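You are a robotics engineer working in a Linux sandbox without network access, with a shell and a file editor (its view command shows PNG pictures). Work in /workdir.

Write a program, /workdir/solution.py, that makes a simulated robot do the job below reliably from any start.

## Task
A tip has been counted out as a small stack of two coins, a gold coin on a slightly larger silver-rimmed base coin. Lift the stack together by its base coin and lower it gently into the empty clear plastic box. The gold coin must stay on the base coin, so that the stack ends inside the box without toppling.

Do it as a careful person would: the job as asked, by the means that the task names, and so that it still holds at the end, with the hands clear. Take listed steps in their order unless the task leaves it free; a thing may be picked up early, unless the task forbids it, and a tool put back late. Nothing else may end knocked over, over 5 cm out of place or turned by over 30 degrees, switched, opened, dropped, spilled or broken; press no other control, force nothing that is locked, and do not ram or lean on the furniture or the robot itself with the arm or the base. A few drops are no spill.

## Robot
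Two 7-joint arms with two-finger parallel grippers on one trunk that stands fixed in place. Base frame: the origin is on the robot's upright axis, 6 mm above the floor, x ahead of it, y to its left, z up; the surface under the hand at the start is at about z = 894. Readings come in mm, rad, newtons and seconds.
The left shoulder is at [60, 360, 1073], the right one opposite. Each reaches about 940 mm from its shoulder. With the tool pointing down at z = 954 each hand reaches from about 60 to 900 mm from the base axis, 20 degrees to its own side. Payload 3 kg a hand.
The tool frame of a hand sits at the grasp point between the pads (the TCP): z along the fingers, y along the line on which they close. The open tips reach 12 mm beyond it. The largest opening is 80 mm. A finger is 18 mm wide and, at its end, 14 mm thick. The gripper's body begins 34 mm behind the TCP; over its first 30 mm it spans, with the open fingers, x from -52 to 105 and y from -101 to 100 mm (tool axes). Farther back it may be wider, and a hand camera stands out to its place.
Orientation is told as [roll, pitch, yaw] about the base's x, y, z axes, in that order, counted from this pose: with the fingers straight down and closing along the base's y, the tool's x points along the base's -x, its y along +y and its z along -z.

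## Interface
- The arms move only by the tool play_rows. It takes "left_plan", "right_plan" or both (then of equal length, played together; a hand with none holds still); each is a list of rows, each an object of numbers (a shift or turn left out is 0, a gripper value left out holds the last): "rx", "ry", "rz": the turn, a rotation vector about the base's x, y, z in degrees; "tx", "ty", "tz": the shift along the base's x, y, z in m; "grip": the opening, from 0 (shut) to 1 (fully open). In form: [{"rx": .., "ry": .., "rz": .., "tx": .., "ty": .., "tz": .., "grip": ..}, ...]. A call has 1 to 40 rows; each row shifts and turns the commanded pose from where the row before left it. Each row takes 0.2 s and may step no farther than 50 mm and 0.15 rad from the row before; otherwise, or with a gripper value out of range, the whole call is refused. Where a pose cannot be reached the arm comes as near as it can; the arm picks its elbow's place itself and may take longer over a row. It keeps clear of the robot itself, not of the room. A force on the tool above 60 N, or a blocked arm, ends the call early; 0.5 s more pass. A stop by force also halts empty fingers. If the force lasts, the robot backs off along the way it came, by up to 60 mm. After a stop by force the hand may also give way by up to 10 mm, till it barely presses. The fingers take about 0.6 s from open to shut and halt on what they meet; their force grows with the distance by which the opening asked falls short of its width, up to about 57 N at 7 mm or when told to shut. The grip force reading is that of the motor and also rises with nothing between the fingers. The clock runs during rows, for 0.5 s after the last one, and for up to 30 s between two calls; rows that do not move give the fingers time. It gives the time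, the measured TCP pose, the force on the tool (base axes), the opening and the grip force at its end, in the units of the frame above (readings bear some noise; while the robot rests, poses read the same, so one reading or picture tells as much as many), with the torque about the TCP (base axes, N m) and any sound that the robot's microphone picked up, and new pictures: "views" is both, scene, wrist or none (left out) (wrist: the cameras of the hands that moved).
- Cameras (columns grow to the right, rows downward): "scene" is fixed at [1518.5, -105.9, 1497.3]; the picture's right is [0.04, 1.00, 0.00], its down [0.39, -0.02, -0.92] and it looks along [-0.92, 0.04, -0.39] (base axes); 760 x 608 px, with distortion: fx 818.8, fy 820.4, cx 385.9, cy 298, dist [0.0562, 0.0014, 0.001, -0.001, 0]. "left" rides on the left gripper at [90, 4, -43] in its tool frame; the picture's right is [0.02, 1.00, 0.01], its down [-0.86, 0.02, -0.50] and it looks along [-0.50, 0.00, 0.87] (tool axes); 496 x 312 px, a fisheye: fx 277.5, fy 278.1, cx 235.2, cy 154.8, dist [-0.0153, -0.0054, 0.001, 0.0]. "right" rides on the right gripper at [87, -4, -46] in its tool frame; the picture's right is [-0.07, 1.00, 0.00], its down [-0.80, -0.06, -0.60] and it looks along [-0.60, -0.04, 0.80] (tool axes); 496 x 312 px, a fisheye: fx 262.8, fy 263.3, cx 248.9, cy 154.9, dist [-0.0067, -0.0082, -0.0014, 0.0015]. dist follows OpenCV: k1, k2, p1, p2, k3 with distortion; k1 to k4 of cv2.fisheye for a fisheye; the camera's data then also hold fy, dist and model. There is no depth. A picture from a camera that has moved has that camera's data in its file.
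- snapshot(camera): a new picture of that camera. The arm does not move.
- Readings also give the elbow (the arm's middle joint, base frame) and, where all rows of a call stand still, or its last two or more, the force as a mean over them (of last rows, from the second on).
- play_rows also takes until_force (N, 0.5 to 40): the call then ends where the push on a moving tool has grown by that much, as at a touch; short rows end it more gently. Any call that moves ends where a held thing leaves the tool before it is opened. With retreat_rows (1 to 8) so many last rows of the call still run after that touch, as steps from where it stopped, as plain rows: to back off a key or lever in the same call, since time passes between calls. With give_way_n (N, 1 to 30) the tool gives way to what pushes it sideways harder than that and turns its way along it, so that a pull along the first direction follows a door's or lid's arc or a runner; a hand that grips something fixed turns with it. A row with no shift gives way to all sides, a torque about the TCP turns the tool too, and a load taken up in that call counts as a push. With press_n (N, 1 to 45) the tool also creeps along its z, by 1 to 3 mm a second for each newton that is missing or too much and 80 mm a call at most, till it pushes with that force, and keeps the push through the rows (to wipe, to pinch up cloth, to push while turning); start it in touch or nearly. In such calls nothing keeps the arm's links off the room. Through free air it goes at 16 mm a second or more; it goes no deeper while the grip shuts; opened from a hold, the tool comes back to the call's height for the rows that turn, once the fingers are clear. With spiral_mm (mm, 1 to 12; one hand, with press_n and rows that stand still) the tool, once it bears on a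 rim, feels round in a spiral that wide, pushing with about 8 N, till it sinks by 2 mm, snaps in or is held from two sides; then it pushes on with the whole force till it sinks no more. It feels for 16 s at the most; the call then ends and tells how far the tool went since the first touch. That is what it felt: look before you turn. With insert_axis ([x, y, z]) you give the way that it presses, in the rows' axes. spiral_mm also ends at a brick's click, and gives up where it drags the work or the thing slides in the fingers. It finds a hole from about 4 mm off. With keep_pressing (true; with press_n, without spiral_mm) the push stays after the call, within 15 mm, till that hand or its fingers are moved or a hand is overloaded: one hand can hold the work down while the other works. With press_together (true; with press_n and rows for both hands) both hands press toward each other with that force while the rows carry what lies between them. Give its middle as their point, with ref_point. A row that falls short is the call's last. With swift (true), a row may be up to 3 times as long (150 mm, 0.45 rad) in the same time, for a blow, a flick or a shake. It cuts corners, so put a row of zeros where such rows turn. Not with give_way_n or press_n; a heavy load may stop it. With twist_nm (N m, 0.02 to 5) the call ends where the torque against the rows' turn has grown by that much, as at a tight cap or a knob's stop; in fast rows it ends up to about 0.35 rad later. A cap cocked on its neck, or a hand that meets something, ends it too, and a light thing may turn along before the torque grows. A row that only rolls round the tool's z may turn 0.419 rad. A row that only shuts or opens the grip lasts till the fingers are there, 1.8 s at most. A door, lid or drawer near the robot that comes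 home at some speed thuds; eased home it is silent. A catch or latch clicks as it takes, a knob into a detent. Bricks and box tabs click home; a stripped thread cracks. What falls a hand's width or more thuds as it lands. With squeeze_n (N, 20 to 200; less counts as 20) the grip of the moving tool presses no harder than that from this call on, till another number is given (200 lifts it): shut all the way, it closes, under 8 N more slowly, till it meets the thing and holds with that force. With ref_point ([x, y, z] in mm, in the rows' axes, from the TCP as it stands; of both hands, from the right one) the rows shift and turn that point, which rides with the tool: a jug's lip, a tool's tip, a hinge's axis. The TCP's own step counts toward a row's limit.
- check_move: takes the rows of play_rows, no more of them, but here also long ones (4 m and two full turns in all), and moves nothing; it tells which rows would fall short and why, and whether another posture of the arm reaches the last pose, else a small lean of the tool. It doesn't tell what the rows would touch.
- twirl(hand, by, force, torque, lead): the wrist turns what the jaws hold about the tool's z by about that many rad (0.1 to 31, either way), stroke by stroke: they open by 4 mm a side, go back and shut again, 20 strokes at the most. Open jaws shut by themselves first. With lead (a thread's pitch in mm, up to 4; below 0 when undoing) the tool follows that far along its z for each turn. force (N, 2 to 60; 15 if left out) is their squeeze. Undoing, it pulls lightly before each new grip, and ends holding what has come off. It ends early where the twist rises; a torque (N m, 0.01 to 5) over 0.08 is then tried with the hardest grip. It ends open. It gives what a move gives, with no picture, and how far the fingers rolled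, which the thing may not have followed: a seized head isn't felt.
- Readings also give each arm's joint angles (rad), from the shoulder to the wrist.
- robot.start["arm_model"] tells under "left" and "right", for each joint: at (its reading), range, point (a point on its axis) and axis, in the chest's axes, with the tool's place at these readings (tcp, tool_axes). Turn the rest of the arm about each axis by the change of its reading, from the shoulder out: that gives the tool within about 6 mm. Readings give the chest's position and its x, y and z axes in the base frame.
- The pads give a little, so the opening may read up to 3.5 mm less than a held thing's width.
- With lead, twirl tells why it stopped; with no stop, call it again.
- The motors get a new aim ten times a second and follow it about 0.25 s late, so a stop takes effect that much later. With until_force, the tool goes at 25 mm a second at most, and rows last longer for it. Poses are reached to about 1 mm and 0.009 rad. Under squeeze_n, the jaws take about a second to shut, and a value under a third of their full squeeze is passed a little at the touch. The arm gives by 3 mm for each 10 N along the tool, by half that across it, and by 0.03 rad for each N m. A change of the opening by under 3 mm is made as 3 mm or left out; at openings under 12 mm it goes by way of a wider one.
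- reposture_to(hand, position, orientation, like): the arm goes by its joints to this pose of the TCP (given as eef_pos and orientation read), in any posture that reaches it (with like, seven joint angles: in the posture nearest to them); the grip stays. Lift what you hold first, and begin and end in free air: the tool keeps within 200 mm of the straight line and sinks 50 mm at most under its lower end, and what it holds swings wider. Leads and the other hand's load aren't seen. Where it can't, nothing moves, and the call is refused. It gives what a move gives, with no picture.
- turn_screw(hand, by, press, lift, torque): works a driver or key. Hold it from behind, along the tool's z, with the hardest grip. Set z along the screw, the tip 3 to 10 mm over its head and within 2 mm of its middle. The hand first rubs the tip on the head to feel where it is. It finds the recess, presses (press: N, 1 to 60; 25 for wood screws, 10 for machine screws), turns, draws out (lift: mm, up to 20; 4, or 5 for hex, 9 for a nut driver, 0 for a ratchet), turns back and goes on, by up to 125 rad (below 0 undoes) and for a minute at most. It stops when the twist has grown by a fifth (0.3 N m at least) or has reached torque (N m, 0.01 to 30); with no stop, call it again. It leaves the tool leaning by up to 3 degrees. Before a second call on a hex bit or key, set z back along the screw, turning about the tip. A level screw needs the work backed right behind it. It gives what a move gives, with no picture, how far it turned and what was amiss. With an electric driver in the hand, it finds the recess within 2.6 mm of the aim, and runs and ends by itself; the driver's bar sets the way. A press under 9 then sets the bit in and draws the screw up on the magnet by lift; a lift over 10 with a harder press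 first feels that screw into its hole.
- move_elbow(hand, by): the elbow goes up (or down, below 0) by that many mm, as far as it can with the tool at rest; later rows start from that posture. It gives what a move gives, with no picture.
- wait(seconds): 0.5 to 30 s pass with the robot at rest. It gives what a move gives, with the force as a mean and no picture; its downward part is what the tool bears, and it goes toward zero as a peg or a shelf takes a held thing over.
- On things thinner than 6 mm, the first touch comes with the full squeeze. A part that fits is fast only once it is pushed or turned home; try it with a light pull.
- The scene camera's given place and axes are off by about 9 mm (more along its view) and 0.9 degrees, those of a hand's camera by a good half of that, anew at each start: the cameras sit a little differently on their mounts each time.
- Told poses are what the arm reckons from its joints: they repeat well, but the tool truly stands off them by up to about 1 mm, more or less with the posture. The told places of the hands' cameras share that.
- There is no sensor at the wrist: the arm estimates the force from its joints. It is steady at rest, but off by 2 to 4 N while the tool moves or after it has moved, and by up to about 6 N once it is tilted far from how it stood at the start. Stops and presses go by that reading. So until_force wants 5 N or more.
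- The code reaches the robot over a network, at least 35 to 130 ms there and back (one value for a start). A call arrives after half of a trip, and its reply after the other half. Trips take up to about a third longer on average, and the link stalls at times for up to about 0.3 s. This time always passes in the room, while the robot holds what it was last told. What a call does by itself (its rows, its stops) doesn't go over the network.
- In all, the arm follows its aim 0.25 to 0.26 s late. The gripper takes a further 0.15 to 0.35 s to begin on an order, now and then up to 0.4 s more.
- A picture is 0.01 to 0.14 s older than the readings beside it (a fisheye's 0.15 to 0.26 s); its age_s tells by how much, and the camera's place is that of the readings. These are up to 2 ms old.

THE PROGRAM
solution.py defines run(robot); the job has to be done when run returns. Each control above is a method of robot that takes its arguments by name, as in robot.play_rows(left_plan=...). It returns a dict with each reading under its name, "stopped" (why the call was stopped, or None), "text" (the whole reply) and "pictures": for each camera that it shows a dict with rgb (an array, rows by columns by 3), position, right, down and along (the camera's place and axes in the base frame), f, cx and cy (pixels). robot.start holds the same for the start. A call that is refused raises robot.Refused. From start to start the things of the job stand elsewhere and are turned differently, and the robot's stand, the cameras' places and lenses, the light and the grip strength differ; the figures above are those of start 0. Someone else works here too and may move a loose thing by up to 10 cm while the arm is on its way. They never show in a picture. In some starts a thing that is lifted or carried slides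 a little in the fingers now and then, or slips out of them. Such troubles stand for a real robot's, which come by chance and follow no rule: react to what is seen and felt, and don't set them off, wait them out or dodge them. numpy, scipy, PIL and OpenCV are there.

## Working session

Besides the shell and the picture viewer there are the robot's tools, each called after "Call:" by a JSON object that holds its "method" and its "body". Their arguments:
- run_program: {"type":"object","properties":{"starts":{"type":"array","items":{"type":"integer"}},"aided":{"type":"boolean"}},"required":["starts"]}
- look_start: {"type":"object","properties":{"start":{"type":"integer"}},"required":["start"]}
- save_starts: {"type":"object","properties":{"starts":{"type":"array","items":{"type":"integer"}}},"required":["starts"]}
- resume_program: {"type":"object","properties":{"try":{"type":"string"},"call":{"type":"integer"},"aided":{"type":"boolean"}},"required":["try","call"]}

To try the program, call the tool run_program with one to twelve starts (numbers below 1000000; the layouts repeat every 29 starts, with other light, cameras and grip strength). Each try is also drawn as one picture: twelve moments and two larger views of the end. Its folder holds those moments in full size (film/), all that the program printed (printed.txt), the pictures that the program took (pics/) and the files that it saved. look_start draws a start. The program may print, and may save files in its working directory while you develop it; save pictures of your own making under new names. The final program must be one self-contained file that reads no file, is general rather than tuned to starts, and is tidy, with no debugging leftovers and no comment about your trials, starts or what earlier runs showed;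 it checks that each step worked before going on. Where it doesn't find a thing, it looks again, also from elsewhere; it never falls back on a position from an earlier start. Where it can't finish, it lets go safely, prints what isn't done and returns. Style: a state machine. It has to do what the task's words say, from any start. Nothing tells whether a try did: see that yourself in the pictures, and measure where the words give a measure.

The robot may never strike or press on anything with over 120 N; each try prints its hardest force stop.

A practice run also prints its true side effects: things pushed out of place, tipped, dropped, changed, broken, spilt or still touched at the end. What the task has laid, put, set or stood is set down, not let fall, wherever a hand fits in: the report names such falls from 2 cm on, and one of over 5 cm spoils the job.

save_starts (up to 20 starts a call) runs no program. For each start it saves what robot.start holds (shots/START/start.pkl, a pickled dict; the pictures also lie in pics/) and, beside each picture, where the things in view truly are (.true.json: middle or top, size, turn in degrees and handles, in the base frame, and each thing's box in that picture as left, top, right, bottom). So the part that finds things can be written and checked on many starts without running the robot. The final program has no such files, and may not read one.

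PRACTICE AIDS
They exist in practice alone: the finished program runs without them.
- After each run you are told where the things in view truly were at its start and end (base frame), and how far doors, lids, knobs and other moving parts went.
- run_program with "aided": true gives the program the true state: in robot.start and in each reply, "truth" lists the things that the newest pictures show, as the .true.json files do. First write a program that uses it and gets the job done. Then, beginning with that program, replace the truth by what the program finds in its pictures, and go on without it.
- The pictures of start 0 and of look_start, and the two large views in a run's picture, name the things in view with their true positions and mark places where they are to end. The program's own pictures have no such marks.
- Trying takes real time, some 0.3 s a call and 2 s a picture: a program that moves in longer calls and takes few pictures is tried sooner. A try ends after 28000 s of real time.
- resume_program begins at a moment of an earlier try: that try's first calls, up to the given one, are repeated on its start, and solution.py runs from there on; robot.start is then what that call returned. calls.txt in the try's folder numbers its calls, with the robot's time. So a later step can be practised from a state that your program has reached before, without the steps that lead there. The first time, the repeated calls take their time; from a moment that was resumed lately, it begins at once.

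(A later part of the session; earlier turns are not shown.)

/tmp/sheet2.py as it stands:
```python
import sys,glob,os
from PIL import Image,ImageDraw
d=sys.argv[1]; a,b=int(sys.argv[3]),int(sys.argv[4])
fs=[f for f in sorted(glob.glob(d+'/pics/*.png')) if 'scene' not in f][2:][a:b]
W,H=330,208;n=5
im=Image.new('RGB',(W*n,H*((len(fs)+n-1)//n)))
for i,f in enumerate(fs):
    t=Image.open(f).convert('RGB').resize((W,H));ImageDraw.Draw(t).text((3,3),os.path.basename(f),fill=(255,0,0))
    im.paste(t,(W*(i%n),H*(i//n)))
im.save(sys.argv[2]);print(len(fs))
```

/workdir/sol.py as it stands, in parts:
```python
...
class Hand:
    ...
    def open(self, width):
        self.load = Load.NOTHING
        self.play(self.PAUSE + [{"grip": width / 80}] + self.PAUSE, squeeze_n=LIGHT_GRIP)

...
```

Call:
{"method": "run_program", "body": {"starts": [277,278,279,280,281,282,283,284,285,286,287,288]}}

```text
start 277: the program ran to its end; ended at 85 s after 30 calls; force stops 0; side effects: none; picture: runs/088_start277/film.png
truly, at the start (base frame, mm): two euro coin middle [693.0, 49.0, 910.0], turned -89.0 degrees; note box middle [627.0, -187.0, 947.0], turned 107.0 degrees; fifty cent coin middle [693.0, 49.0, 913.0], turned -89.0 degrees; receipt pad middle [693.0, 49.0, 906.0], turned -89.0 degrees
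truly, at the end (base frame, mm): two euro coin middle [626.0, -187.0, 907.0], turned -89.0 degrees; note box middle [627.0, -187.0, 947.0], turned 107.0 degrees; fifty cent coin middle [626.0, -187.0, 910.0], turned -89.0 degrees; player card middle [813.0, -90.0, 951.0], turned -90.0 degrees; comma key middle [831.0, -205.0, 923.0], slid to -0.0 (shut 0.0, open 2.0); zero key middle [832.0, -177.0, 923.0], slid to -0.0 (shut 0.0, open 2.0); equals key middle [830.0, -233.0, 923.0], slid to -0.0 (shut 0.0, open 2.0); plus key middle [828.0, -261.0, 923.0], slid to -0.0 (shut 0.0, open 2.0); player card middle [849.0, -90.0, 951.0], turned -90.0 degrees; two key middle [857.0, -206.0, 923.0], slid to -0.0 (shut 0.0, open 2.0); one key middle [858.0, -178.0, 923.0], slid to -0.0 (shut 0.0, open 2.0); three key middle [856.0, -234.0, 923.0], slid to -0.0 (shut 0.0, open 2.0); minus key middle [854.0, -262.0, 923.0], slid to -0.0 (shut 0.0, open 2.0); player card middle [885.0, -90.0, 951.0], turned -90.0 degrees; receipt pad middle [692.0, 47.0, 906.0], turned -89.0 degrees; five key middle [883.0, -207.0, 923.0], slid to -0.0 (shut 0.0, open 2.0)
truly, parts that move: ok key slides from 0 (shut) to 2 (open) mm: -0 at the start, -0 to -0 on the way, -0 at the end; pay out key slides from 0 (shut) to 2 (open) mm: -0 at the start, -0 to -0 on the way, -0 at the end; plus ten key slides from 0 (shut) to 2 (open) mm: -0 at the start, -0 to -0 on the way, -0 at the end; plus five key slides from 0 (shut) to 2 (open) mm: -0 at the start, -0 to -0 on the way, -0 at the end; zero key slides from 0 (shut) to 2 (open) mm: -0 at the start, -0 to -0 on the way, -0 at the end; one key slides from 0 (shut) to 2 (open) mm: -0 at the start, -0 to -0 on the way, -0 at the end; comma key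 slides from 0 (shut) to 2 (open) mm: -0 at the start, -0 to -0 on the way, -0 at the end; equals key slides from 0 (shut) to 2 (open) mm: -0 at the start, -0 to -0 on the way, -0 at the end
Done: the coins lie stacked in the box.

start 278: the program ran to its end; ended at 81 s after 30 calls; force stops 0; side effects: none; picture: runs/088_start278/film.png
truly, at the start (base frame, mm): two euro coin middle [658.0, 150.0, 904.0], turned -85.0 degrees; note box middle [565.0, -155.0, 940.0], turned -83.0 degrees; fifty cent coin middle [658.0, 150.0, 906.0], turned -85.0 degrees; receipt pad middle [658.0, 150.0, 899.0], turned -85.0 degrees; pay out key middle [817.0, 190.0, 930.0], slid to -0.0 (shut 0.0, open 2.0); player card middle [767.0, 18.0, 944.0], turned -90.0 degrees; ok key middle [822.0, 138.0, 930.0], slid to -0.0 (shut 0.0, open 2.0); plus key middle [796.0, -170.0, 916.0], slid to -0.0 (shut 0.0, open 2.0); player card middle [803.0, 18.0, 944.0], turned -90.0 degrees; plus five key middle [855.0, 193.0, 930.0], slid to -0.0 (shut 0.0, open 2.0); equals key middle [795.0, -142.0, 916.0], slid to -0.0 (shut 0.0, open 2.0); plus ten key middle [860.0, 141.0, 930.0], slid to -0.0 (shut 0.0, open 2.0); comma key middle [793.0, -114.0, 916.0], slid to -0.0 (shut 0.0, open 2.0); minus key middle [822.0, -168.0, 916.0], slid to -0.0 (shut 0.0, open 2.0); player card middle [839.0, 18.0, 944.0], turned -90.0 degrees; three key middle [820.0, -140.0, 916.0], slid to -0.0 (shut 0.0, open 2.0)
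truly, at the end (base frame, mm): two euro coin middle [565.0, -156.0, 901.0], turned -86.0 degrees; note box middle [565.0, -155.0, 940.0], turned -83.0 degrees; fifty cent coin middle [564.0, -157.0, 903.0], turned -86.0 degrees; equals key middle [795.0, -142.0, 916.0], slid to -0.0 (shut 0.0, open 2.0); comma key middle [793.0, -114.0, 916.0], slid to -0.0 (shut 0.0, open 2.0); plus key middle [796.0, -170.0, 916.0], slid to -0.0 (shut 0.0, open 2.0); zero key middle [791.0, -86.0, 916.0], slid to -0.0 (shut 0.0, open 2.0); player card middle [767.0, 18.0, 944.0], turned -90.0 degrees; three key middle [820.0, -140.0, 916.0], slid to -0.0 (shut 0.0, open 2.0); two key middle [819.0, -112.0, 916.0], slid to -0.0 (shut 0.0, open 2.0); minus key middle [822.0, -168.0, 916.0], slid to -0.0 (shut 0.0, open 2.0); one key middle [817.0, -84.0, 916.0], slid to -0.0 (shut 0.0, open 2.0); player card middle [803.0, 18.0, 944.0], turned -90.0 degrees; six key middle [846.0, -138.0, 916.0], slid to -0.0 (shut 0.0, open 2.0); five key middle [845.0, -110.0, 916.0], slid to -0.0 (shut 0.0, open 2.0); times key middle [848.0, -166.0, 916.0], slid to -0.0 (shut 0.0, open 2.0)
truly, parts that move: pay out key slides from 0 (shut) to 2 (open) mm: -0 at the start, -0 to -0 on the way, -0 at the end; ok key slides from 0 (shut) to 2 (open) mm: -0 at the start, -0 to -0 on the way, -0 at the end; plus key slides from 0 (shut) to 2 (open) mm: -0 at the start, -0 to -0 on the way, -0 at the end; plus five key slides from 0 (shut) to 2 (open) mm: -0 at the start, -0 to -0 on the way, -0 at the end; equals key slides from 0 (shut) to 2 (open) mm: -0 at the start, -0 to -0 on the way, -0 at the end; plus ten key slides from 0 (shut) to 2 (open) mm: -0 at the start, -0 to -0 on the way, -0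 at the end; comma key slides from 0 (shut) to 2 (open) mm: -0 at the start, -0 to -0 on the way, -0 at the end; minus key slides from 0 (shut) to 2 (open) mm: -0 at the start, -0 to -0 on the way, -0 at the end
Done: the coins lie stacked in the box.

start 279: the program ran to its end; ended at 76 s after 29 calls; force stops 0; side effects: none; picture: runs/088_start279/film.png
truly, at the start (base frame, mm): two euro coin middle [630.0, 98.0, 908.0], turned -90.0 degrees; note box middle [653.0, -55.0, 945.0], turned -162.0 degrees; fifty cent coin middle [630.0, 98.0, 911.0], turned -90.0 degrees; receipt pad middle [630.0, 98.0, 904.0], turned -90.0 degrees; pay out key middle [793.0, 124.0, 935.0], slid to -0.0 (shut 0.0, open 2.0); ok key middle [792.0, 72.0, 935.0], slid to -0.0 (shut 0.0, open 2.0); plus five key middle [831.0, 123.0, 935.0], slid to -0.0 (shut 0.0, open 2.0); comma key middle [714.0, -170.0, 921.0], slid to -0.0 (shut 0.0, open 2.0); equals key middle [714.0, -198.0, 921.0], slid to -0.0 (shut 0.0, open 2.0); zero key middle [713.0, -142.0, 921.0], slid to -0.0 (shut 0.0, open 2.0); plus key middle [715.0, -226.0, 921.0], slid to -0.0 (shut 0.0, open 2.0); plus ten key middle [830.0, 71.0, 935.0], slid to -0.0 (shut 0.0, open 2.0); player card middle [775.0, -44.0, 949.0], turned -90.0 degrees; two key middle [740.0, -169.0, 921.0], slid to -0.0 (shut 0.0, open 2.0); three key middle [740.0, -197.0, 921.0], slid to -0.0 (shut 0.0, open 2.0); one key middle [739.0, -141.0, 921.0], slid to -0.0 (shut 0.0, open 2.0)
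truly, at the end (base frame, mm): note box middle [653.0, -55.0, 945.0], turned -162.0 degrees; player card middle [775.0, -44.0, 949.0], turned -90.0 degrees; fifty cent coin middle [652.0, -55.0, 908.0], turned -90.0 degrees; zero key middle [713.0, -142.0, 921.0], slid to -0.0 (shut 0.0, open 2.0); player card middle [811.0, -45.0, 949.0], turned -90.0 degrees; one key middle [739.0, -141.0, 921.0], slid to -0.0 (shut 0.0, open 2.0); comma key middle [714.0, -170.0, 921.0], slid to -0.0 (shut 0.0, open 2.0); four key middle [765.0, -141.0, 921.0], slid to -0.0 (shut 0.0, open 2.0); two key middle [740.0, -169.0, 921.0], slid to -0.0 (shut 0.0, open 2.0); equals key middle [714.0, -198.0, 921.0], slid to -0.0 (shut 0.0, open 2.0); five key middle [766.0, -169.0, 921.0], slid to -0.0 (shut 0.0, open 2.0); seven key middle [791.0, -140.0, 921.0], slid to -0.0 (shut 0.0, open 2.0); player card middle [847.0, -45.0, 949.0], turned -90.0 degrees; three key middle [740.0, -197.0, 921.0], slid to -0.0 (shut 0.0, open 2.0); ok key middle [792.0, 72.0, 935.0], slid to -0.0 (shut 0.0, open 2.0); receipt pad middle [630.0, 97.0, 904.0], turned -90.0 degrees
truly, parts that move: pay out key slides from 0 (shut) to 2 (open) mm: -0 at the start, -0 to -0 on the way, -0 at the end; ok key slides from 0 (shut) to 2 (open) mm: -0 at the start, -0 to -0 on the way, -0 at the end; plus five key slides from 0 (shut) to 2 (open) mm: -0 at the start, -0 to -0 on the way, -0 at the end; comma key slides from 0 (shut) to 2 (open) mm: -0 at the start, -0 to -0 on the way, -0 at the end; equals key slides from 0 (shut) to 2 (open) mm: -0 at the start, -0 to -0 on the way, -0 at the end; zero key slides from 0 (shut) to 2 (open) mm: -0 at the start, -0 to -0 on the way, -0 at the end; plus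 key slides from 0 (shut) to 2 (open) mm: -0 at the start, -0 to -0 on the way, -0 at the end; plus ten key slides from 0 (shut) to 2 (open) mm: -0 at the start, -0 to -0 on the way, -0 at the end
Done: the coins lie stacked in the box.

start 280: the program ran to its end; ended at 79 s after 29 calls; force stops 0; side effects: none; picture: runs/088_start280/film.png
truly, at the start (base frame, mm): two euro coin middle [631.0, 88.0, 899.0], turned -85.0 degrees; note box middle [673.0, -156.0, 936.0], turned -155.0 degrees; fifty cent coin middle [631.0, 88.0, 901.0], turned -85.0 degrees; receipt pad middle [631.0, 88.0, 895.0], turned -85.0 degrees; pay out key middle [790.0, 126.0, 925.0], slid to -0.0 (shut 0.0, open 2.0); player card middle [746.0, -26.0, 939.0], turned -88.0 degrees; ok key middle [794.0, 75.0, 925.0], slid to -0.0 (shut 0.0, open 2.0); plus five key middle [828.0, 129.0, 925.0], slid to -0.0 (shut 0.0, open 2.0); player card middle [782.0, -25.0, 939.0], turned -88.0 degrees; plus ten key middle [832.0, 78.0, 925.0], slid to -0.0 (shut 0.0, open 2.0); player card middle [818.0, -24.0, 939.0], turned -88.0 degrees; card terminal middle [860.0, 106.0, 920.0], turned -85.0 degrees
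truly, at the end (base frame, mm): two euro coin middle [672.0, -155.0, 896.0], turned -86.0 degrees; note box middle [673.0, -156.0, 936.0], turned -155.0 degrees; fifty cent coin middle [672.0, -155.0, 898.0], turned -86.0 degrees; player card middle [746.0, -26.0, 939.0], turned -88.0 degrees; zero key middle [783.0, -149.0, 911.0], slid to -0.0 (shut 0.0, open 2.0); comma key middle [785.0, -177.0, 911.0], slid to -0.0 (shut 0.0, open 2.0); equals key middle [788.0, -205.0, 911.0], slid to -0.0 (shut 0.0, open 2.0); player card middle [782.0, -25.0, 939.0], turned -88.0 degrees; one key middle [809.0, -147.0, 911.0], slid to -0.0 (shut 0.0, open 2.0); plus key middle [790.0, -233.0, 911.0], slid to -0.0 (shut 0.0, open 2.0); two key middle [811.0, -175.0, 911.0], slid to -0.0 (shut 0.0, open 2.0); three key middle [813.0, -203.0, 911.0], slid to -0.0 (shut 0.0, open 2.0); minus key middle [816.0, -231.0, 911.0], slid to -0.0 (shut 0.0, open 2.0); four key middle [835.0, -145.0, 911.0], slid to -0.0 (shut 0.0, open 2.0); five key middle [837.0, -173.0, 911.0], slid to -0.0 (shut 0.0, open 2.0); player card middle [818.0, -24.0, 939.0], turned -88.0 degrees
truly, parts that move: pay out key slides from 0 (shut) to 2 (open) mm: -0 at the start, -0 to -0 on the way, -0 at the end; ok key slides from 0 (shut) to 2 (open) mm: -0 at the start, -0 to -0 on the way, -0 at the end; plus five key slides from 0 (shut) to 2 (open) mm: -0 at the start, -0 to -0 on the way, -0 at the end; plus ten key slides from 0 (shut) to 2 (open) mm: -0 at the start, -0 to -0 on the way, -0 at the end; zero key slides from 0 (shut) to 2 (open) mm: -0 at the start, -0 to -0 on the way, -0 at the end; comma key slides from 0 (shut) to 2 (open) mm: -0 at the start, -0 to -0 on the way, -0 at the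 end; equals key slides from 0 (shut) to 2 (open) mm: -0 at the start, -0 to -0 on the way, -0 at the end; one key slides from 0 (shut) to 2 (open) mm: -0 at the start, -0 to -0 on the way, -0 at the end
Done: the coins lie stacked in the box.

start 281: the program ran to its end; ended at 88 s after 34 calls; force stops 0; side effects: none; picture: runs/088_start281/film.png
truly, at the start (base frame, mm): two euro coin middle [645.0, 29.0, 902.0], turned -95.0 degrees; note box middle [514.0, -107.0, 939.0], turned -128.0 degrees; fifty cent coin middle [645.0, 29.0, 904.0], turned -95.0 degrees; receipt pad middle [645.0, 29.0, 898.0], turned -95.0 degrees; plus key middle [747.0, -313.0, 914.0], slid to -0.0 (shut 0.0, open 2.0); equals key middle [749.0, -286.0, 914.0], slid to -0.0 (shut 0.0, open 2.0); comma key middle [752.0, -258.0, 914.0], slid to -0.0 (shut 0.0, open 2.0); zero key middle [754.0, -230.0, 914.0], slid to -0.0 (shut 0.0, open 2.0); minus key middle [772.0, -316.0, 914.0], slid to -0.0 (shut 0.0, open 2.0); three key middle [775.0, -288.0, 914.0], slid to -0.0 (shut 0.0, open 2.0); player card middle [759.0, -120.0, 942.0], turned -103.0 degrees; two key middle [778.0, -260.0, 914.0], slid to -0.0 (shut 0.0, open 2.0); one key middle [780.0, -232.0, 914.0], slid to -0.0 (shut 0.0, open 2.0); pay out key middle [808.0, 40.0, 928.0], slid to -0.0 (shut 0.0, open 2.0); times key middle [798.0, -318.0, 914.0], slid to -0.0 (shut 0.0, open 2.0); six key middle [801.0, -290.0, 914.0], slid to -0.0 (shut 0.0, open 2.0)
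truly, at the end (base frame, mm): two euro coin middle [514.0, -108.0, 899.0], turned -96.0 degrees; note box middle [514.0, -107.0, 939.0], turned -128.0 degrees; fifty cent coin middle [514.0, -109.0, 901.0], turned -96.0 degrees; receipt pad middle [646.0, 29.0, 898.0], turned -95.0 degrees; player card middle [759.0, -120.0, 942.0], turned -103.0 degrees; player card middle [794.0, -128.0, 942.0], turned -103.0 degrees; zero key middle [754.0, -230.0, 914.0], slid to -0.0 (shut 0.0, open 2.0); comma key middle [752.0, -258.0, 914.0], slid to -0.0 (shut 0.0, open 2.0); one key middle [780.0, -232.0, 914.0], slid to -0.0 (shut 0.0, open 2.0); equals key middle [749.0, -286.0, 914.0], slid to -0.0 (shut 0.0, open 2.0); ok key middle [804.0, -11.0, 928.0], slid to -0.0 (shut 0.0, open 2.0); player card middle [829.0, -136.0, 942.0], turned -103.0 degrees; two key middle [778.0, -260.0, 914.0], slid to -0.0 (shut 0.0, open 2.0); plus key middle [747.0, -313.0, 914.0], slid to -0.0 (shut 0.0, open 2.0); three key middle [775.0, -288.0, 914.0], slid to -0.0 (shut 0.0, open 2.0); four key middle [806.0, -235.0, 914.0], slid to -0.0 (shut 0.0, open 2.0)
truly, parts that move: plus key slides from 0 (shut) to 2 (open) mm: -0 at the start, -0 to -0 on the way, -0 at the end; equals key slides from 0 (shut) to 2 (open) mm: -0 at the start, -0 to -0 on the way, -0 at the end; comma key slides from 0 (shut) to 2 (open) mm: -0 at the start, -0 to -0 on the way, -0 at the end; zero key slides from 0 (shut) to 2 (open) mm: -0 at the start, -0 to -0 on the way, -0 at the end; minus key slides from 0 (shut) to 2 (open) mm: -0 at the start, -0 to -0 on the way, -0 at the end; three key slides from 0 (shut) to 2 (open) mm: -0 at the start, -0 to -0 on the way, -0 at the end; two key slides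 from 0 (shut) to 2 (open) mm: -0 at the start, -0 to -0 on the way, -0 at the end; one key slides from 0 (shut) to 2 (open) mm: -0 at the start, -0 to -0 on the way, -0 at the end
Done: the coins lie stacked in the box.

start 282: the program ran to its end; ended at 76 s after 29 calls; force stops 0; side effects: none; picture: runs/088_start282/film.png
truly, at the start (base frame, mm): two euro coin middle [693.0, 90.0, 906.0], turned -90.0 degrees; note box middle [658.0, -91.0, 943.0], turned 123.0 degrees; fifty cent coin middle [693.0, 90.0, 909.0], turned -90.0 degrees; receipt pad middle [693.0, 90.0, 902.0], turned -90.0 degrees; plus key middle [827.0, -241.0, 919.0], slid to -0.0 (shut 0.0, open 2.0); equals key middle [827.0, -213.0, 919.0], slid to -0.0 (shut 0.0, open 2.0); comma key middle [827.0, -185.0, 919.0], slid to -0.0 (shut 0.0, open 2.0); pay out key middle [855.0, 117.0, 933.0], slid to -0.0 (shut 0.0, open 2.0); minus key middle [853.0, -241.0, 919.0], slid to -0.0 (shut 0.0, open 2.0); zero key middle [827.0, -157.0, 919.0], slid to -0.0 (shut 0.0, open 2.0); three key middle [853.0, -213.0, 919.0], slid to -0.0 (shut 0.0, open 2.0); ten euro banknote middle [860.0, -308.0, 904.0], its own corners [[797.0, -344.0, 903.0], [924.0, -340.0, 903.0], [922.0, -273.0, 903.0], [795.0, -277.0, 903.0]], 100% lying open; two key middle [853.0, -185.0, 919.0], slid to -0.0 (shut 0.0, open 2.0); times key middle [879.0, -241.0, 919.0], slid to -0.0 (shut 0.0, open 2.0); ok key middle [855.0, 65.0, 933.0], slid to -0.0 (shut 0.0, open 2.0); one key middle [853.0, -157.0, 919.0], slid to -0.0 (shut 0.0, open 2.0)
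truly, at the end (base frame, mm): two euro coin middle [657.0, -91.0, 903.0], turned -90.0 degrees; note box middle [658.0, -91.0, 943.0], turned 123.0 degrees; fifty cent coin middle [657.0, -91.0, 906.0], turned -90.0 degrees; player card middle [823.0, -35.0, 947.0], turned -97.0 degrees; receipt pad middle [692.0, 87.0, 902.0], turned -90.0 degrees; player card middle [859.0, -39.0, 947.0], turned -97.0 degrees; zero key middle [827.0, -157.0, 919.0], slid to -0.0 (shut 0.0, open 2.0); comma key middle [827.0, -185.0, 919.0], slid to -0.0 (shut 0.0, open 2.0); one key middle [853.0, -157.0, 919.0], slid to -0.0 (shut 0.0, open 2.0); equals key middle [827.0, -213.0, 919.0], slid to -0.0 (shut 0.0, open 2.0); player card middle [895.0, -44.0, 947.0], turned -97.0 degrees; two key middle [853.0, -185.0, 919.0], slid to -0.0 (shut 0.0, open 2.0); ok key middle [855.0, 65.0, 933.0], slid to -0.0 (shut 0.0, open 2.0); plus key middle [827.0, -241.0, 919.0], slid to -0.0 (shut 0.0, open 2.0); four key middle [879.0, -157.0, 919.0], slid to -0.0 (shut 0.0, open 2.0); three key middle [853.0, -213.0, 919.0], slid to -0.0 (shut 0.0, open 2.0)
truly, parts that move: plus key slides from 0 (shut) to 2 (open) mm: -0 at the start, -0 to -0 on the way, -0 at the end; equals key slides from 0 (shut) to 2 (open) mm: -0 at the start, -0 to -0 on the way, -0 at the end; comma key slides from 0 (shut) to 2 (open) mm: -0 at the start, -0 to -0 on the way, -0 at the end; pay out key slides from 0 (shut) to 2 (open) mm: -0 at the start, -0 to -0 on the way, -0 at the end; minus key slides from 0 (shut) to 2 (open) mm: -0 at the start, -0 to -0 on the way, -0 at the end; zero key slides from 0 (shut) to 2 (open) mm: -0 at the start, -0 to -0 on the way, -0 at the end; three key slides from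 0 (shut) to 2 (open) mm: -0 at the start, -0 to -0 on the way, -0 at the end; two key slides from 0 (shut) to 2 (open) mm: -0 at the start, -0 to -0 on the way, -0 at the end
Done: the coins lie stacked in the box.

start 283: the program ran to its end; ended at 77 s after 29 calls; force stops 0; side effects: none; picture: runs/088_start283/film.png
truly, at the start (base frame, mm): two euro coin middle [655.0, 53.0, 898.0], turned -95.0 degrees; note box middle [640.0, -232.0, 935.0], turned 150.0 degrees; fifty cent coin middle [655.0, 53.0, 900.0], turned -95.0 degrees; receipt pad middle [655.0, 53.0, 894.0], turned -95.0 degrees; pay out key middle [818.0, 66.0, 924.0], slid to -0.0 (shut 0.0, open 2.0); ok key middle [814.0, 14.0, 924.0], slid to -0.0 (shut 0.0, open 2.0); plus five key middle [856.0, 63.0, 924.0], slid to -0.0 (shut 0.0, open 2.0); plus ten key middle [852.0, 11.0, 924.0], slid to -0.0 (shut 0.0, open 2.0); card terminal middle [884.0, 35.0, 919.0], turned -95.0 degrees; player card middle [786.0, -94.0, 939.0], turned -91.0 degrees; player card middle [822.0, -94.0, 939.0], turned -91.0 degrees; player card middle [858.0, -95.0, 939.0], turned -91.0 degrees; desk pad middle [761.0, 481.0, 892.0], turned -95.0 degrees; player card middle [894.0, -95.0, 939.0], turned -91.0 degrees; card rack middle [856.0, -95.0, 904.0], turned -91.0 degrees
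truly, at the end (base frame, mm): two euro coin middle [639.0, -232.0, 895.0], turned -95.0 degrees; note box middle [640.0, -232.0, 935.0], turned 150.0 degrees; fifty cent coin middle [640.0, -232.0, 897.0], turned -94.0 degrees; comma key middle [765.0, -233.0, 910.0], slid to -0.0 (shut 0.0, open 2.0); equals key middle [763.0, -260.0, 910.0], slid to -0.0 (shut 0.0, open 2.0); zero key middle [767.0, -205.0, 910.0], slid to -0.0 (shut 0.0, open 2.0); plus key middle [760.0, -288.0, 910.0], slid to -0.0 (shut 0.0, open 2.0); two key middle [791.0, -235.0, 910.0], slid to -0.0 (shut 0.0, open 2.0); three key middle [789.0, -263.0, 910.0], slid to -0.0 (shut 0.0, open 2.0); one key middle [793.0, -207.0, 910.0], slid to -0.0 (shut 0.0, open 2.0); minus key middle [786.0, -290.0, 910.0], slid to -0.0 (shut 0.0, open 2.0); player card middle [786.0, -94.0, 939.0], turned -91.0 degrees; five key middle [817.0, -237.0, 910.0], slid to -0.0 (shut 0.0, open 2.0); six key middle [814.0, -265.0, 910.0], slid to -0.0 (shut 0.0, open 2.0); four key middle [819.0, -209.0, 910.0], slid to -0.0 (shut 0.0, open 2.0); times key middle [812.0, -293.0, 910.0], slid to -0.0 (shut 0.0, open 2.0)
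truly, parts that move: pay out key slides from 0 (shut) to 2 (open) mm: -0 at the start, -0 to -0 on the way, -0 at the end; ok key slides from 0 (shut) to 2 (open) mm: -0 at the start, -0 to -0 on the way, -0 at the end; plus five key slides from 0 (shut) to 2 (open) mm: -0 at the start, -0 to -0 on the way, -0 at the end; plus ten key slides from 0 (shut) to 2 (open) mm: -0 at the start, -0 to -0 on the way, -0 at the end; zero key slides from 0 (shut) to 2 (open) mm: -0 at the start, -0 to -0 on the way, -0 at the end; one key slides from 0 (shut) to 2 (open) mm: -0 at the start, -0 to -0 on the way, -0 at the end; equals key slides from 0 (shut) to 2 (open) mm: -0 at the start, -0 to -0 on the way, -0 at the end; comma key slides from 0 (shut) to 2 (open) mm: -0 at the start, -0 to -0 on the way, -0 at the end
Done: the coins lie stacked in the box.

start 284: the program ran to its end; ended at 81 s after 29 calls; force stops 0; side effects: none; picture: runs/088_start284/film.png
truly, at the start (base frame, mm): two euro coin middle [674.0, 51.0, 904.0], turned -93.0 degrees; note box middle [669.0, -188.0, 941.0], turned 120.0 degrees; fifty cent coin middle [674.0, 51.0, 906.0], turned -93.0 degrees; receipt pad middle [674.0, 51.0, 900.0], turned -93.0 degrees; pay out key middle [837.0, 70.0, 930.0], slid to -0.0 (shut 0.0, open 2.0); ok key middle [835.0, 18.0, 930.0], slid to -0.0 (shut 0.0, open 2.0); plus five key middle [875.0, 68.0, 930.0], slid to -0.0 (shut 0.0, open 2.0); player card middle [823.0, -100.0, 945.0], turned -86.0 degrees; plus ten key middle [873.0, 16.0, 930.0], slid to -0.0 (shut 0.0, open 2.0); plus key middle [778.0, -269.0, 916.0], slid to -0.0 (shut 0.0, open 2.0)
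truly, at the end (base frame, mm): two euro coin middle [668.0, -189.0, 901.0], turned -92.0 degrees; note box middle [669.0, -188.0, 941.0], turned 120.0 degrees; fifty cent coin middle [668.0, -188.0, 903.0], turned -92.0 degrees; zero key middle [784.0, -185.0, 916.0], slid to -0.0 (shut 0.0, open 2.0); comma key middle [782.0, -213.0, 916.0], slid to -0.0 (shut 0.0, open 2.0); equals key middle [780.0, -241.0, 916.0], slid to -0.0 (shut 0.0, open 2.0); plus key middle [778.0, -269.0, 916.0], slid to -0.0 (shut 0.0, open 2.0); one key middle [810.0, -187.0, 916.0], slid to -0.0 (shut 0.0, open 2.0); player card middle [823.0, -100.0, 945.0], turned -86.0 degrees; two key middle [808.0, -215.0, 916.0], slid to -0.0 (shut 0.0, open 2.0); three key middle [806.0, -243.0, 916.0], slid to -0.0 (shut 0.0, open 2.0); minus key middle [804.0, -270.0, 916.0], slid to -0.0 (shut 0.0, open 2.0); four key middle [836.0, -189.0, 916.0], slid to -0.0 (shut 0.0, open 2.0); five key middle [834.0, -216.0, 916.0], slid to -0.0 (shut 0.0, open 2.0); six key middle [832.0, -244.0, 916.0], slid to -0.0 (shut 0.0, open 2.0); player card middle [859.0, -97.0, 945.0], turned -86.0 degrees
truly, parts that move: pay out key slides from 0 (shut) to 2 (open) mm: -0 at the start, -0 to -0 on the way, -0 at the end; ok key slides from 0 (shut) to 2 (open) mm: -0 at the start, -0 to -0 on the way, -0 at the end; plus five key slides from 0 (shut) to 2 (open) mm: -0 at the start, -0 to -0 on the way, -0 at the end; plus ten key slides from 0 (shut) to 2 (open) mm: -0 at the start, -0 to -0 on the way, -0 at the end; plus key slides from 0 (shut) to 2 (open) mm: -0 at the start, -0 to -0 on the way, -0 at the end; zero key slides from 0 (shut) to 2 (open) mm: -0 at the start, -0 to -0 on the way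, -0 at the end; one key slides from 0 (shut) to 2 (open) mm: -0 at the start, -0 to -0 on the way, -0 at the end; comma key slides from 0 (shut) to 2 (open) mm: -0 at the start, -0 to -0 on the way, -0 at the end
Done: the coins lie stacked in the box.

start 285: the program ran to its end; ended at 78 s after 29 calls; force stops 0; side effects: none; picture: runs/088_start285/film.png
truly, at the start (base frame, mm): two euro coin middle [630.0, 54.0, 913.0], turned -95.0 degrees; note box middle [572.0, -71.0, 950.0], turned 31.0 degrees; equals key middle [719.0, -258.0, 925.0], slid to -0.0 (shut 0.0, open 2.0); comma key middle [722.0, -230.0, 925.0], slid to -0.0 (shut 0.0, open 2.0); plus key middle [717.0, -286.0, 925.0], slid to -0.0 (shut 0.0, open 2.0); zero key middle [724.0, -202.0, 925.0], slid to -0.0 (shut 0.0, open 2.0); three key middle [745.0, -260.0, 925.0], slid to -0.0 (shut 0.0, open 2.0); two key middle [747.0, -232.0, 925.0], slid to -0.0 (shut 0.0, open 2.0); minus key middle [743.0, -288.0, 925.0], slid to -0.0 (shut 0.0, open 2.0); one key middle [750.0, -205.0, 925.0], slid to -0.0 (shut 0.0, open 2.0); player card middle [732.0, -77.0, 953.0], turned -96.0 degrees; six key middle [771.0, -263.0, 925.0], slid to -0.0 (shut 0.0, open 2.0); five key middle [773.0, -235.0, 925.0], slid to -0.0 (shut 0.0, open 2.0); times key middle [769.0, -290.0, 925.0], slid to -0.0 (shut 0.0, open 2.0); four key middle [776.0, -207.0, 925.0], slid to -0.0 (shut 0.0, open 2.0); player card middle [768.0, -81.0, 953.0], turned -96.0 degrees
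truly, at the end (base frame, mm): two euro coin middle [573.0, -71.0, 910.0], turned -95.0 degrees; note box middle [572.0, -71.0, 950.0], turned 31.0 degrees; fifty cent coin middle [568.0, -72.0, 912.0], turned -95.0 degrees; player card middle [732.0, -77.0, 953.0], turned -96.0 degrees; receipt pad middle [630.0, 54.0, 909.0], turned -95.0 degrees; player card middle [768.0, -81.0, 953.0], turned -96.0 degrees; zero key middle [724.0, -202.0, 925.0], slid to -0.0 (shut 0.0, open 2.0); player card middle [804.0, -84.0, 953.0], turned -96.0 degrees; comma key middle [722.0, -230.0, 925.0], slid to -0.0 (shut 0.0, open 2.0); ok key middle [790.0, 15.0, 939.0], slid to -0.0 (shut 0.0, open 2.0); one key middle [750.0, -205.0, 925.0], slid to -0.0 (shut 0.0, open 2.0); card rack middle [802.0, -84.0, 919.0], turned -96.0 degrees; equals key middle [719.0, -258.0, 925.0], slid to -0.0 (shut 0.0, open 2.0); two key middle [747.0, -232.0, 925.0], slid to -0.0 (shut 0.0, open 2.0); four key middle [776.0, -207.0, 925.0], slid to -0.0 (shut 0.0, open 2.0); player card middle [840.0, -88.0, 953.0], turned -96.0 degrees
truly, parts that move: equals key slides from 0 (shut) to 2 (open) mm: -0 at the start, -0 to -0 on the way, -0 at the end; comma key slides from 0 (shut) to 2 (open) mm: -0 at the start, -0 to -0 on the way, -0 at the end; plus key slides from 0 (shut) to 2 (open) mm: -0 at the start, -0 to -0 on the way, -0 at the end; zero key slides from 0 (shut) to 2 (open) mm: -0 at the start, -0 to -0 on the way, -0 at the end; three key slides from 0 (shut) to 2 (open) mm: -0 at the start, -0 to -0 on the way, -0 at the end; two key slides from 0 (shut) to 2 (open) mm: -0 at the start, -0 to -0 on the way, -0 at the end; minus key slides from 0 (shut) to 2 (open) mm: -0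 at the start, -0 to -0 on the way, -0 at the end; one key slides from 0 (shut) to 2 (open) mm: -0 at the start, -0 to -0 on the way, -0 at the end
Done: the coins lie stacked in the box.

start 286: the program ran to its end; ended at 77 s after 29 calls; force stops 0; side effects: none; picture: runs/088_start286/film.png
truly, at the start (base frame, mm): two euro coin middle [668.0, 30.0, 905.0], turned -97.0 degrees; note box middle [672.0, -259.0, 942.0], turned 6.0 degrees; fifty cent coin middle [668.0, 30.0, 908.0], turned -97.0 degrees; receipt pad middle [668.0, 30.0, 901.0], turned -97.0 degrees
truly, at the end (base frame, mm): two euro coin middle [673.0, -259.0, 902.0], turned -97.0 degrees; note box middle [672.0, -259.0, 942.0], turned 6.0 degrees; fifty cent coin middle [673.0, -259.0, 905.0], turned -97.0 degrees; comma key middle [769.0, -259.0, 918.0], slid to -0.0 (shut 0.0, open 2.0); equals key middle [765.0, -287.0, 918.0], slid to -0.0 (shut 0.0, open 2.0); zero key middle [772.0, -231.0, 918.0], slid to -0.0 (shut 0.0, open 2.0); plus key middle [762.0, -315.0, 918.0], slid to -0.0 (shut 0.0, open 2.0); two key middle [794.0, -262.0, 918.0], slid to -0.0 (shut 0.0, open 2.0); three key middle [791.0, -290.0, 918.0], slid to -0.0 (shut 0.0, open 2.0); one key middle [798.0, -234.0, 918.0], slid to -0.0 (shut 0.0, open 2.0); minus key middle [788.0, -318.0, 918.0], slid to -0.0 (shut 0.0, open 2.0); five key middle [820.0, -265.0, 918.0], slid to -0.0 (shut 0.0, open 2.0); six key middle [817.0, -293.0, 918.0], slid to -0.0 (shut 0.0, open 2.0); four key middle [823.0, -237.0, 918.0], slid to -0.0 (shut 0.0, open 2.0); times key middle [814.0, -321.0, 918.0], slid to -0.0 (shut 0.0, open 2.0); calculator middle [829.0, -280.0, 907.0], turned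 -97.0 degrees
truly, parts that move: pay out key slides from 0 (shut) to 2 (open) mm: -0 at the start, -0 to -0 on the way, -0 at the end; ok key slides from 0 (shut) to 2 (open) mm: -0 at the start, -0 to -0 on the way, -0 at the end; plus five key slides from 0 (shut) to 2 (open) mm: -0 at the start, -0 to -0 on the way, -0 at the end; plus ten key slides from 0 (shut) to 2 (open) mm: -0 at the start, -0 to -0 on the way, -0 at the end; zero key slides from 0 (shut) to 2 (open) mm: -0 at the start, -0 to -0 on the way, -0 at the end; one key slides from 0 (shut) to 2 (open) mm: -0 at the start, -0 to -0 on the way, -0 at the end; comma key slides from 0 (shut) to 2 (open) mm: -0 at the start, -0 to -0 on the way, -0 at the end; equals key slides from 0 (shut) to 2 (open) mm: -0 at the start, -0 to -0 on the way, -0 at the end
Done: the coins lie stacked in the box.

start 287: the program ran to its end; ended at 139 s after 48 calls; force stops 0; side effects: none; picture: runs/088_start287/film.png
truly, at the start (base frame, mm): two euro coin middle [628.0, 58.0, 898.0], turned -94.0 degrees; note box middle [644.0, -97.0, 935.0], turned -76.0 degrees; comma key middle [740.0, -228.0, 911.0], slid to -0.0 (shut 0.0, open 2.0); equals key middle [737.0, -256.0, 911.0], slid to -0.0 (shut 0.0, open 2.0); zero key middle [742.0, -200.0, 911.0], slid to -0.0 (shut 0.0, open 2.0); plus key middle [735.0, -283.0, 911.0], slid to -0.0 (shut 0.0, open 2.0); fifty cent coin middle [628.0, 58.0, 901.0], turned -94.0 degrees; two key middle [765.0, -230.0, 911.0], slid to -0.0 (shut 0.0, open 2.0); three key middle [763.0, -258.0, 911.0], slid to -0.0 (shut 0.0, open 2.0); one key middle [768.0, -202.0, 911.0], slid to -0.0 (shut 0.0, open 2.0); minus key middle [761.0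, -286.0, 911.0], slid to -0.0 (shut 0.0, open 2.0); player card middle [779.0, -102.0, 939.0], turned -90.0 degrees; receipt pad middle [628.0, 58.0, 894.0], turned -94.0 degrees
truly, at the end (base frame, mm): two euro coin middle [622.0, -134.0, 895.0], turned -96.0 degrees; note box middle [645.0, -97.0, 935.0], turned -76.0 degrees; player card middle [779.0, -102.0, 939.0], turned -90.0 degrees; fifty cent coin middle [622.0, -135.0, 898.0], turned -102.0 degrees; player card middle [815.0, -102.0, 939.0], turned -90.0 degrees; zero key middle [742.0, -200.0, 911.0], slid to -0.0 (shut 0.0, open 2.0); comma key middle [740.0, -228.0, 911.0], slid to -0.0 (shut 0.0, open 2.0); one key middle [768.0, -202.0, 911.0], slid to -0.0 (shut 0.0, open 2.0); ok key middle [788.0, 19.0, 925.0], slid to -0.0 (shut 0.0, open 2.0); player card middle [851.0, -101.0, 939.0], turned -90.0 degrees; receipt pad middle [629.0, 58.0, 894.0], turned -94.0 degrees; two key middle [765.0, -230.0, 911.0], slid to -0.0 (shut 0.0, open 2.0); four key middle [794.0, -204.0, 911.0], slid to -0.0 (shut 0.0, open 2.0); equals key middle [737.0, -256.0, 911.0], slid to -0.0 (shut 0.0, open 2.0); five key middle [791.0, -232.0, 911.0], slid to -0.0 (shut 0.0, open 2.0); three key middle [763.0, -258.0, 911.0], slid to -0.0 (shut 0.0, open 2.0)
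truly, parts that move: comma key slides from 0 (shut) to 2 (open) mm: -0 at the start, -0 to -0 on the way, -0 at the end; equals key slides from 0 (shut) to 2 (open) mm: -0 at the start, -0 to -0 on the way, -0 at the end; zero key slides from 0 (shut) to 2 (open) mm: -0 at the start, -0 to -0 on the way, -0 at the end; plus key slides from 0 (shut) to 2 (open) mm: -0 at the start, -0 to -0 on the way, -0 at the end; two key slides from 0 (shut) to 2 (open) mm: -0 at the start, -0 to -0 on the way, -0 at the end; three key slides from 0 (shut) to 2 (open) mm: -0 at the start, -0 to -0 on the way, -0 at the end; one key slides from 0 (shut) to 2 (open) mm: -0 at the start, -0 to -0 on the way, -0 at the end; minus key slides from 0 (shut) to 2 (open) mm: -0 at the start, -0 to -0 on the way, -0 at the end
Done: the coins lie stacked in the box.

start 288: the program ran to its end; ended at 76 s after 29 calls; force stops 0; side effects: none; picture: runs/088_start288/film.png
truly, at the start (base frame, mm): two euro coin middle [684.0, 74.0, 898.0], turned -90.0 degrees; note box middle [684.0, -172.0, 935.0], turned 128.0 degrees; fifty cent coin middle [684.0, 74.0, 901.0], turned -90.0 degrees; receipt pad middle [684.0, 74.0, 894.0], turned -90.0 degrees; pay out key middle [846.0, 100.0, 925.0], slid to -0.0 (shut 0.0, open 2.0); ok key middle [846.0, 48.0, 925.0], slid to -0.0 (shut 0.0, open 2.0)
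truly, at the end (base frame, mm): two euro coin middle [684.0, -171.0, 895.0], turned -90.0 degrees; note box middle [684.0, -172.0, 935.0], turned 128.0 degrees; fifty cent coin middle [684.0, -171.0, 898.0], turned -90.0 degrees; player card middle [807.0, -85.0, 939.0], turned -83.0 degrees; zero key middle [800.0, -169.0, 911.0], slid to -0.0 (shut 0.0, open 2.0); comma key middle [804.0, -197.0, 911.0], slid to -0.0 (shut 0.0, open 2.0); equals key middle [807.0, -225.0, 911.0], slid to -0.0 (shut 0.0, open 2.0); one key middle [826.0, -166.0, 911.0], slid to -0.0 (shut 0.0, open 2.0); player card middle [843.0, -81.0, 939.0], turned -83.0 degrees; two key middle [829.0, -194.0, 911.0], slid to -0.0 (shut 0.0, open 2.0); plus key middle [811.0, -252.0, 911.0], slid to -0.0 (shut 0.0, open 2.0); three key middle [833.0, -221.0, 911.0], slid to -0.0 (shut 0.0, open 2.0); four key middle [852.0, -163.0, 911.0], slid to -0.0 (shut 0.0, open 2.0); five key middle [855.0, -190.0, 911.0], slid to -0.0 (shut 0.0, open 2.0); minus key middle [836.0, -249.0, 911.0], slid to -0.0 (shut 0.0, open 2.0); six key middle [859.0, -218.0, 911.0], slid to -0.0 (shut 0.0, open 2.0)
truly, parts that move: pay out key slides from 0 (shut) to 2 (open) mm: -0 at the start, -0 to -0 on the way, -0 at the end; ok key slides from 0 (shut) to 2 (open) mm: -0 at the start, -0 to -0 on the way, -0 at the end; plus ten key slides from 0 (shut) to 2 (open) mm: -0 at the start, -0 to -0 on the way, -0 at the end; plus five key slides from 0 (shut) to 2 (open) mm: -0 at the start, -0 to -0 on the way, -0 at the end; zero key slides from 0 (shut) to 2 (open) mm: -0 at the start, -0 to -0 on the way, -0 at the end; one key slides from 0 (shut) to 2 (open) mm: -0 at the start, -0 to -0 on the way, -0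 at the end; comma key slides from 0 (shut) to 2 (open) mm: -0 at the start, -0 to -0 on the way, -0 at the end; equals key slides from 0 (shut) to 2 (open) mm: -0 at the start, -0 to -0 on the way, -0 at the end
Done: the coins lie stacked in the box.
```

```bash
cd /workdir && python3 /tmp/sheet2.py runs/088_start287 /tmp/a.png 9 19 && python3 /tmp/sheet2.py runs/088_start279 /tmp/b.png 8 13 && python3 -c "
from PIL import Image
a,b=Image.open('/tmp/a.png'),Image.open('/tmp/b.png');c=Image.new('RGB',(a.width,a.height+b.height));c.paste(a,(0,0));c.paste(b,(0,a.height));c.save('/tmp/c.png')"
```

```text
10
5
```

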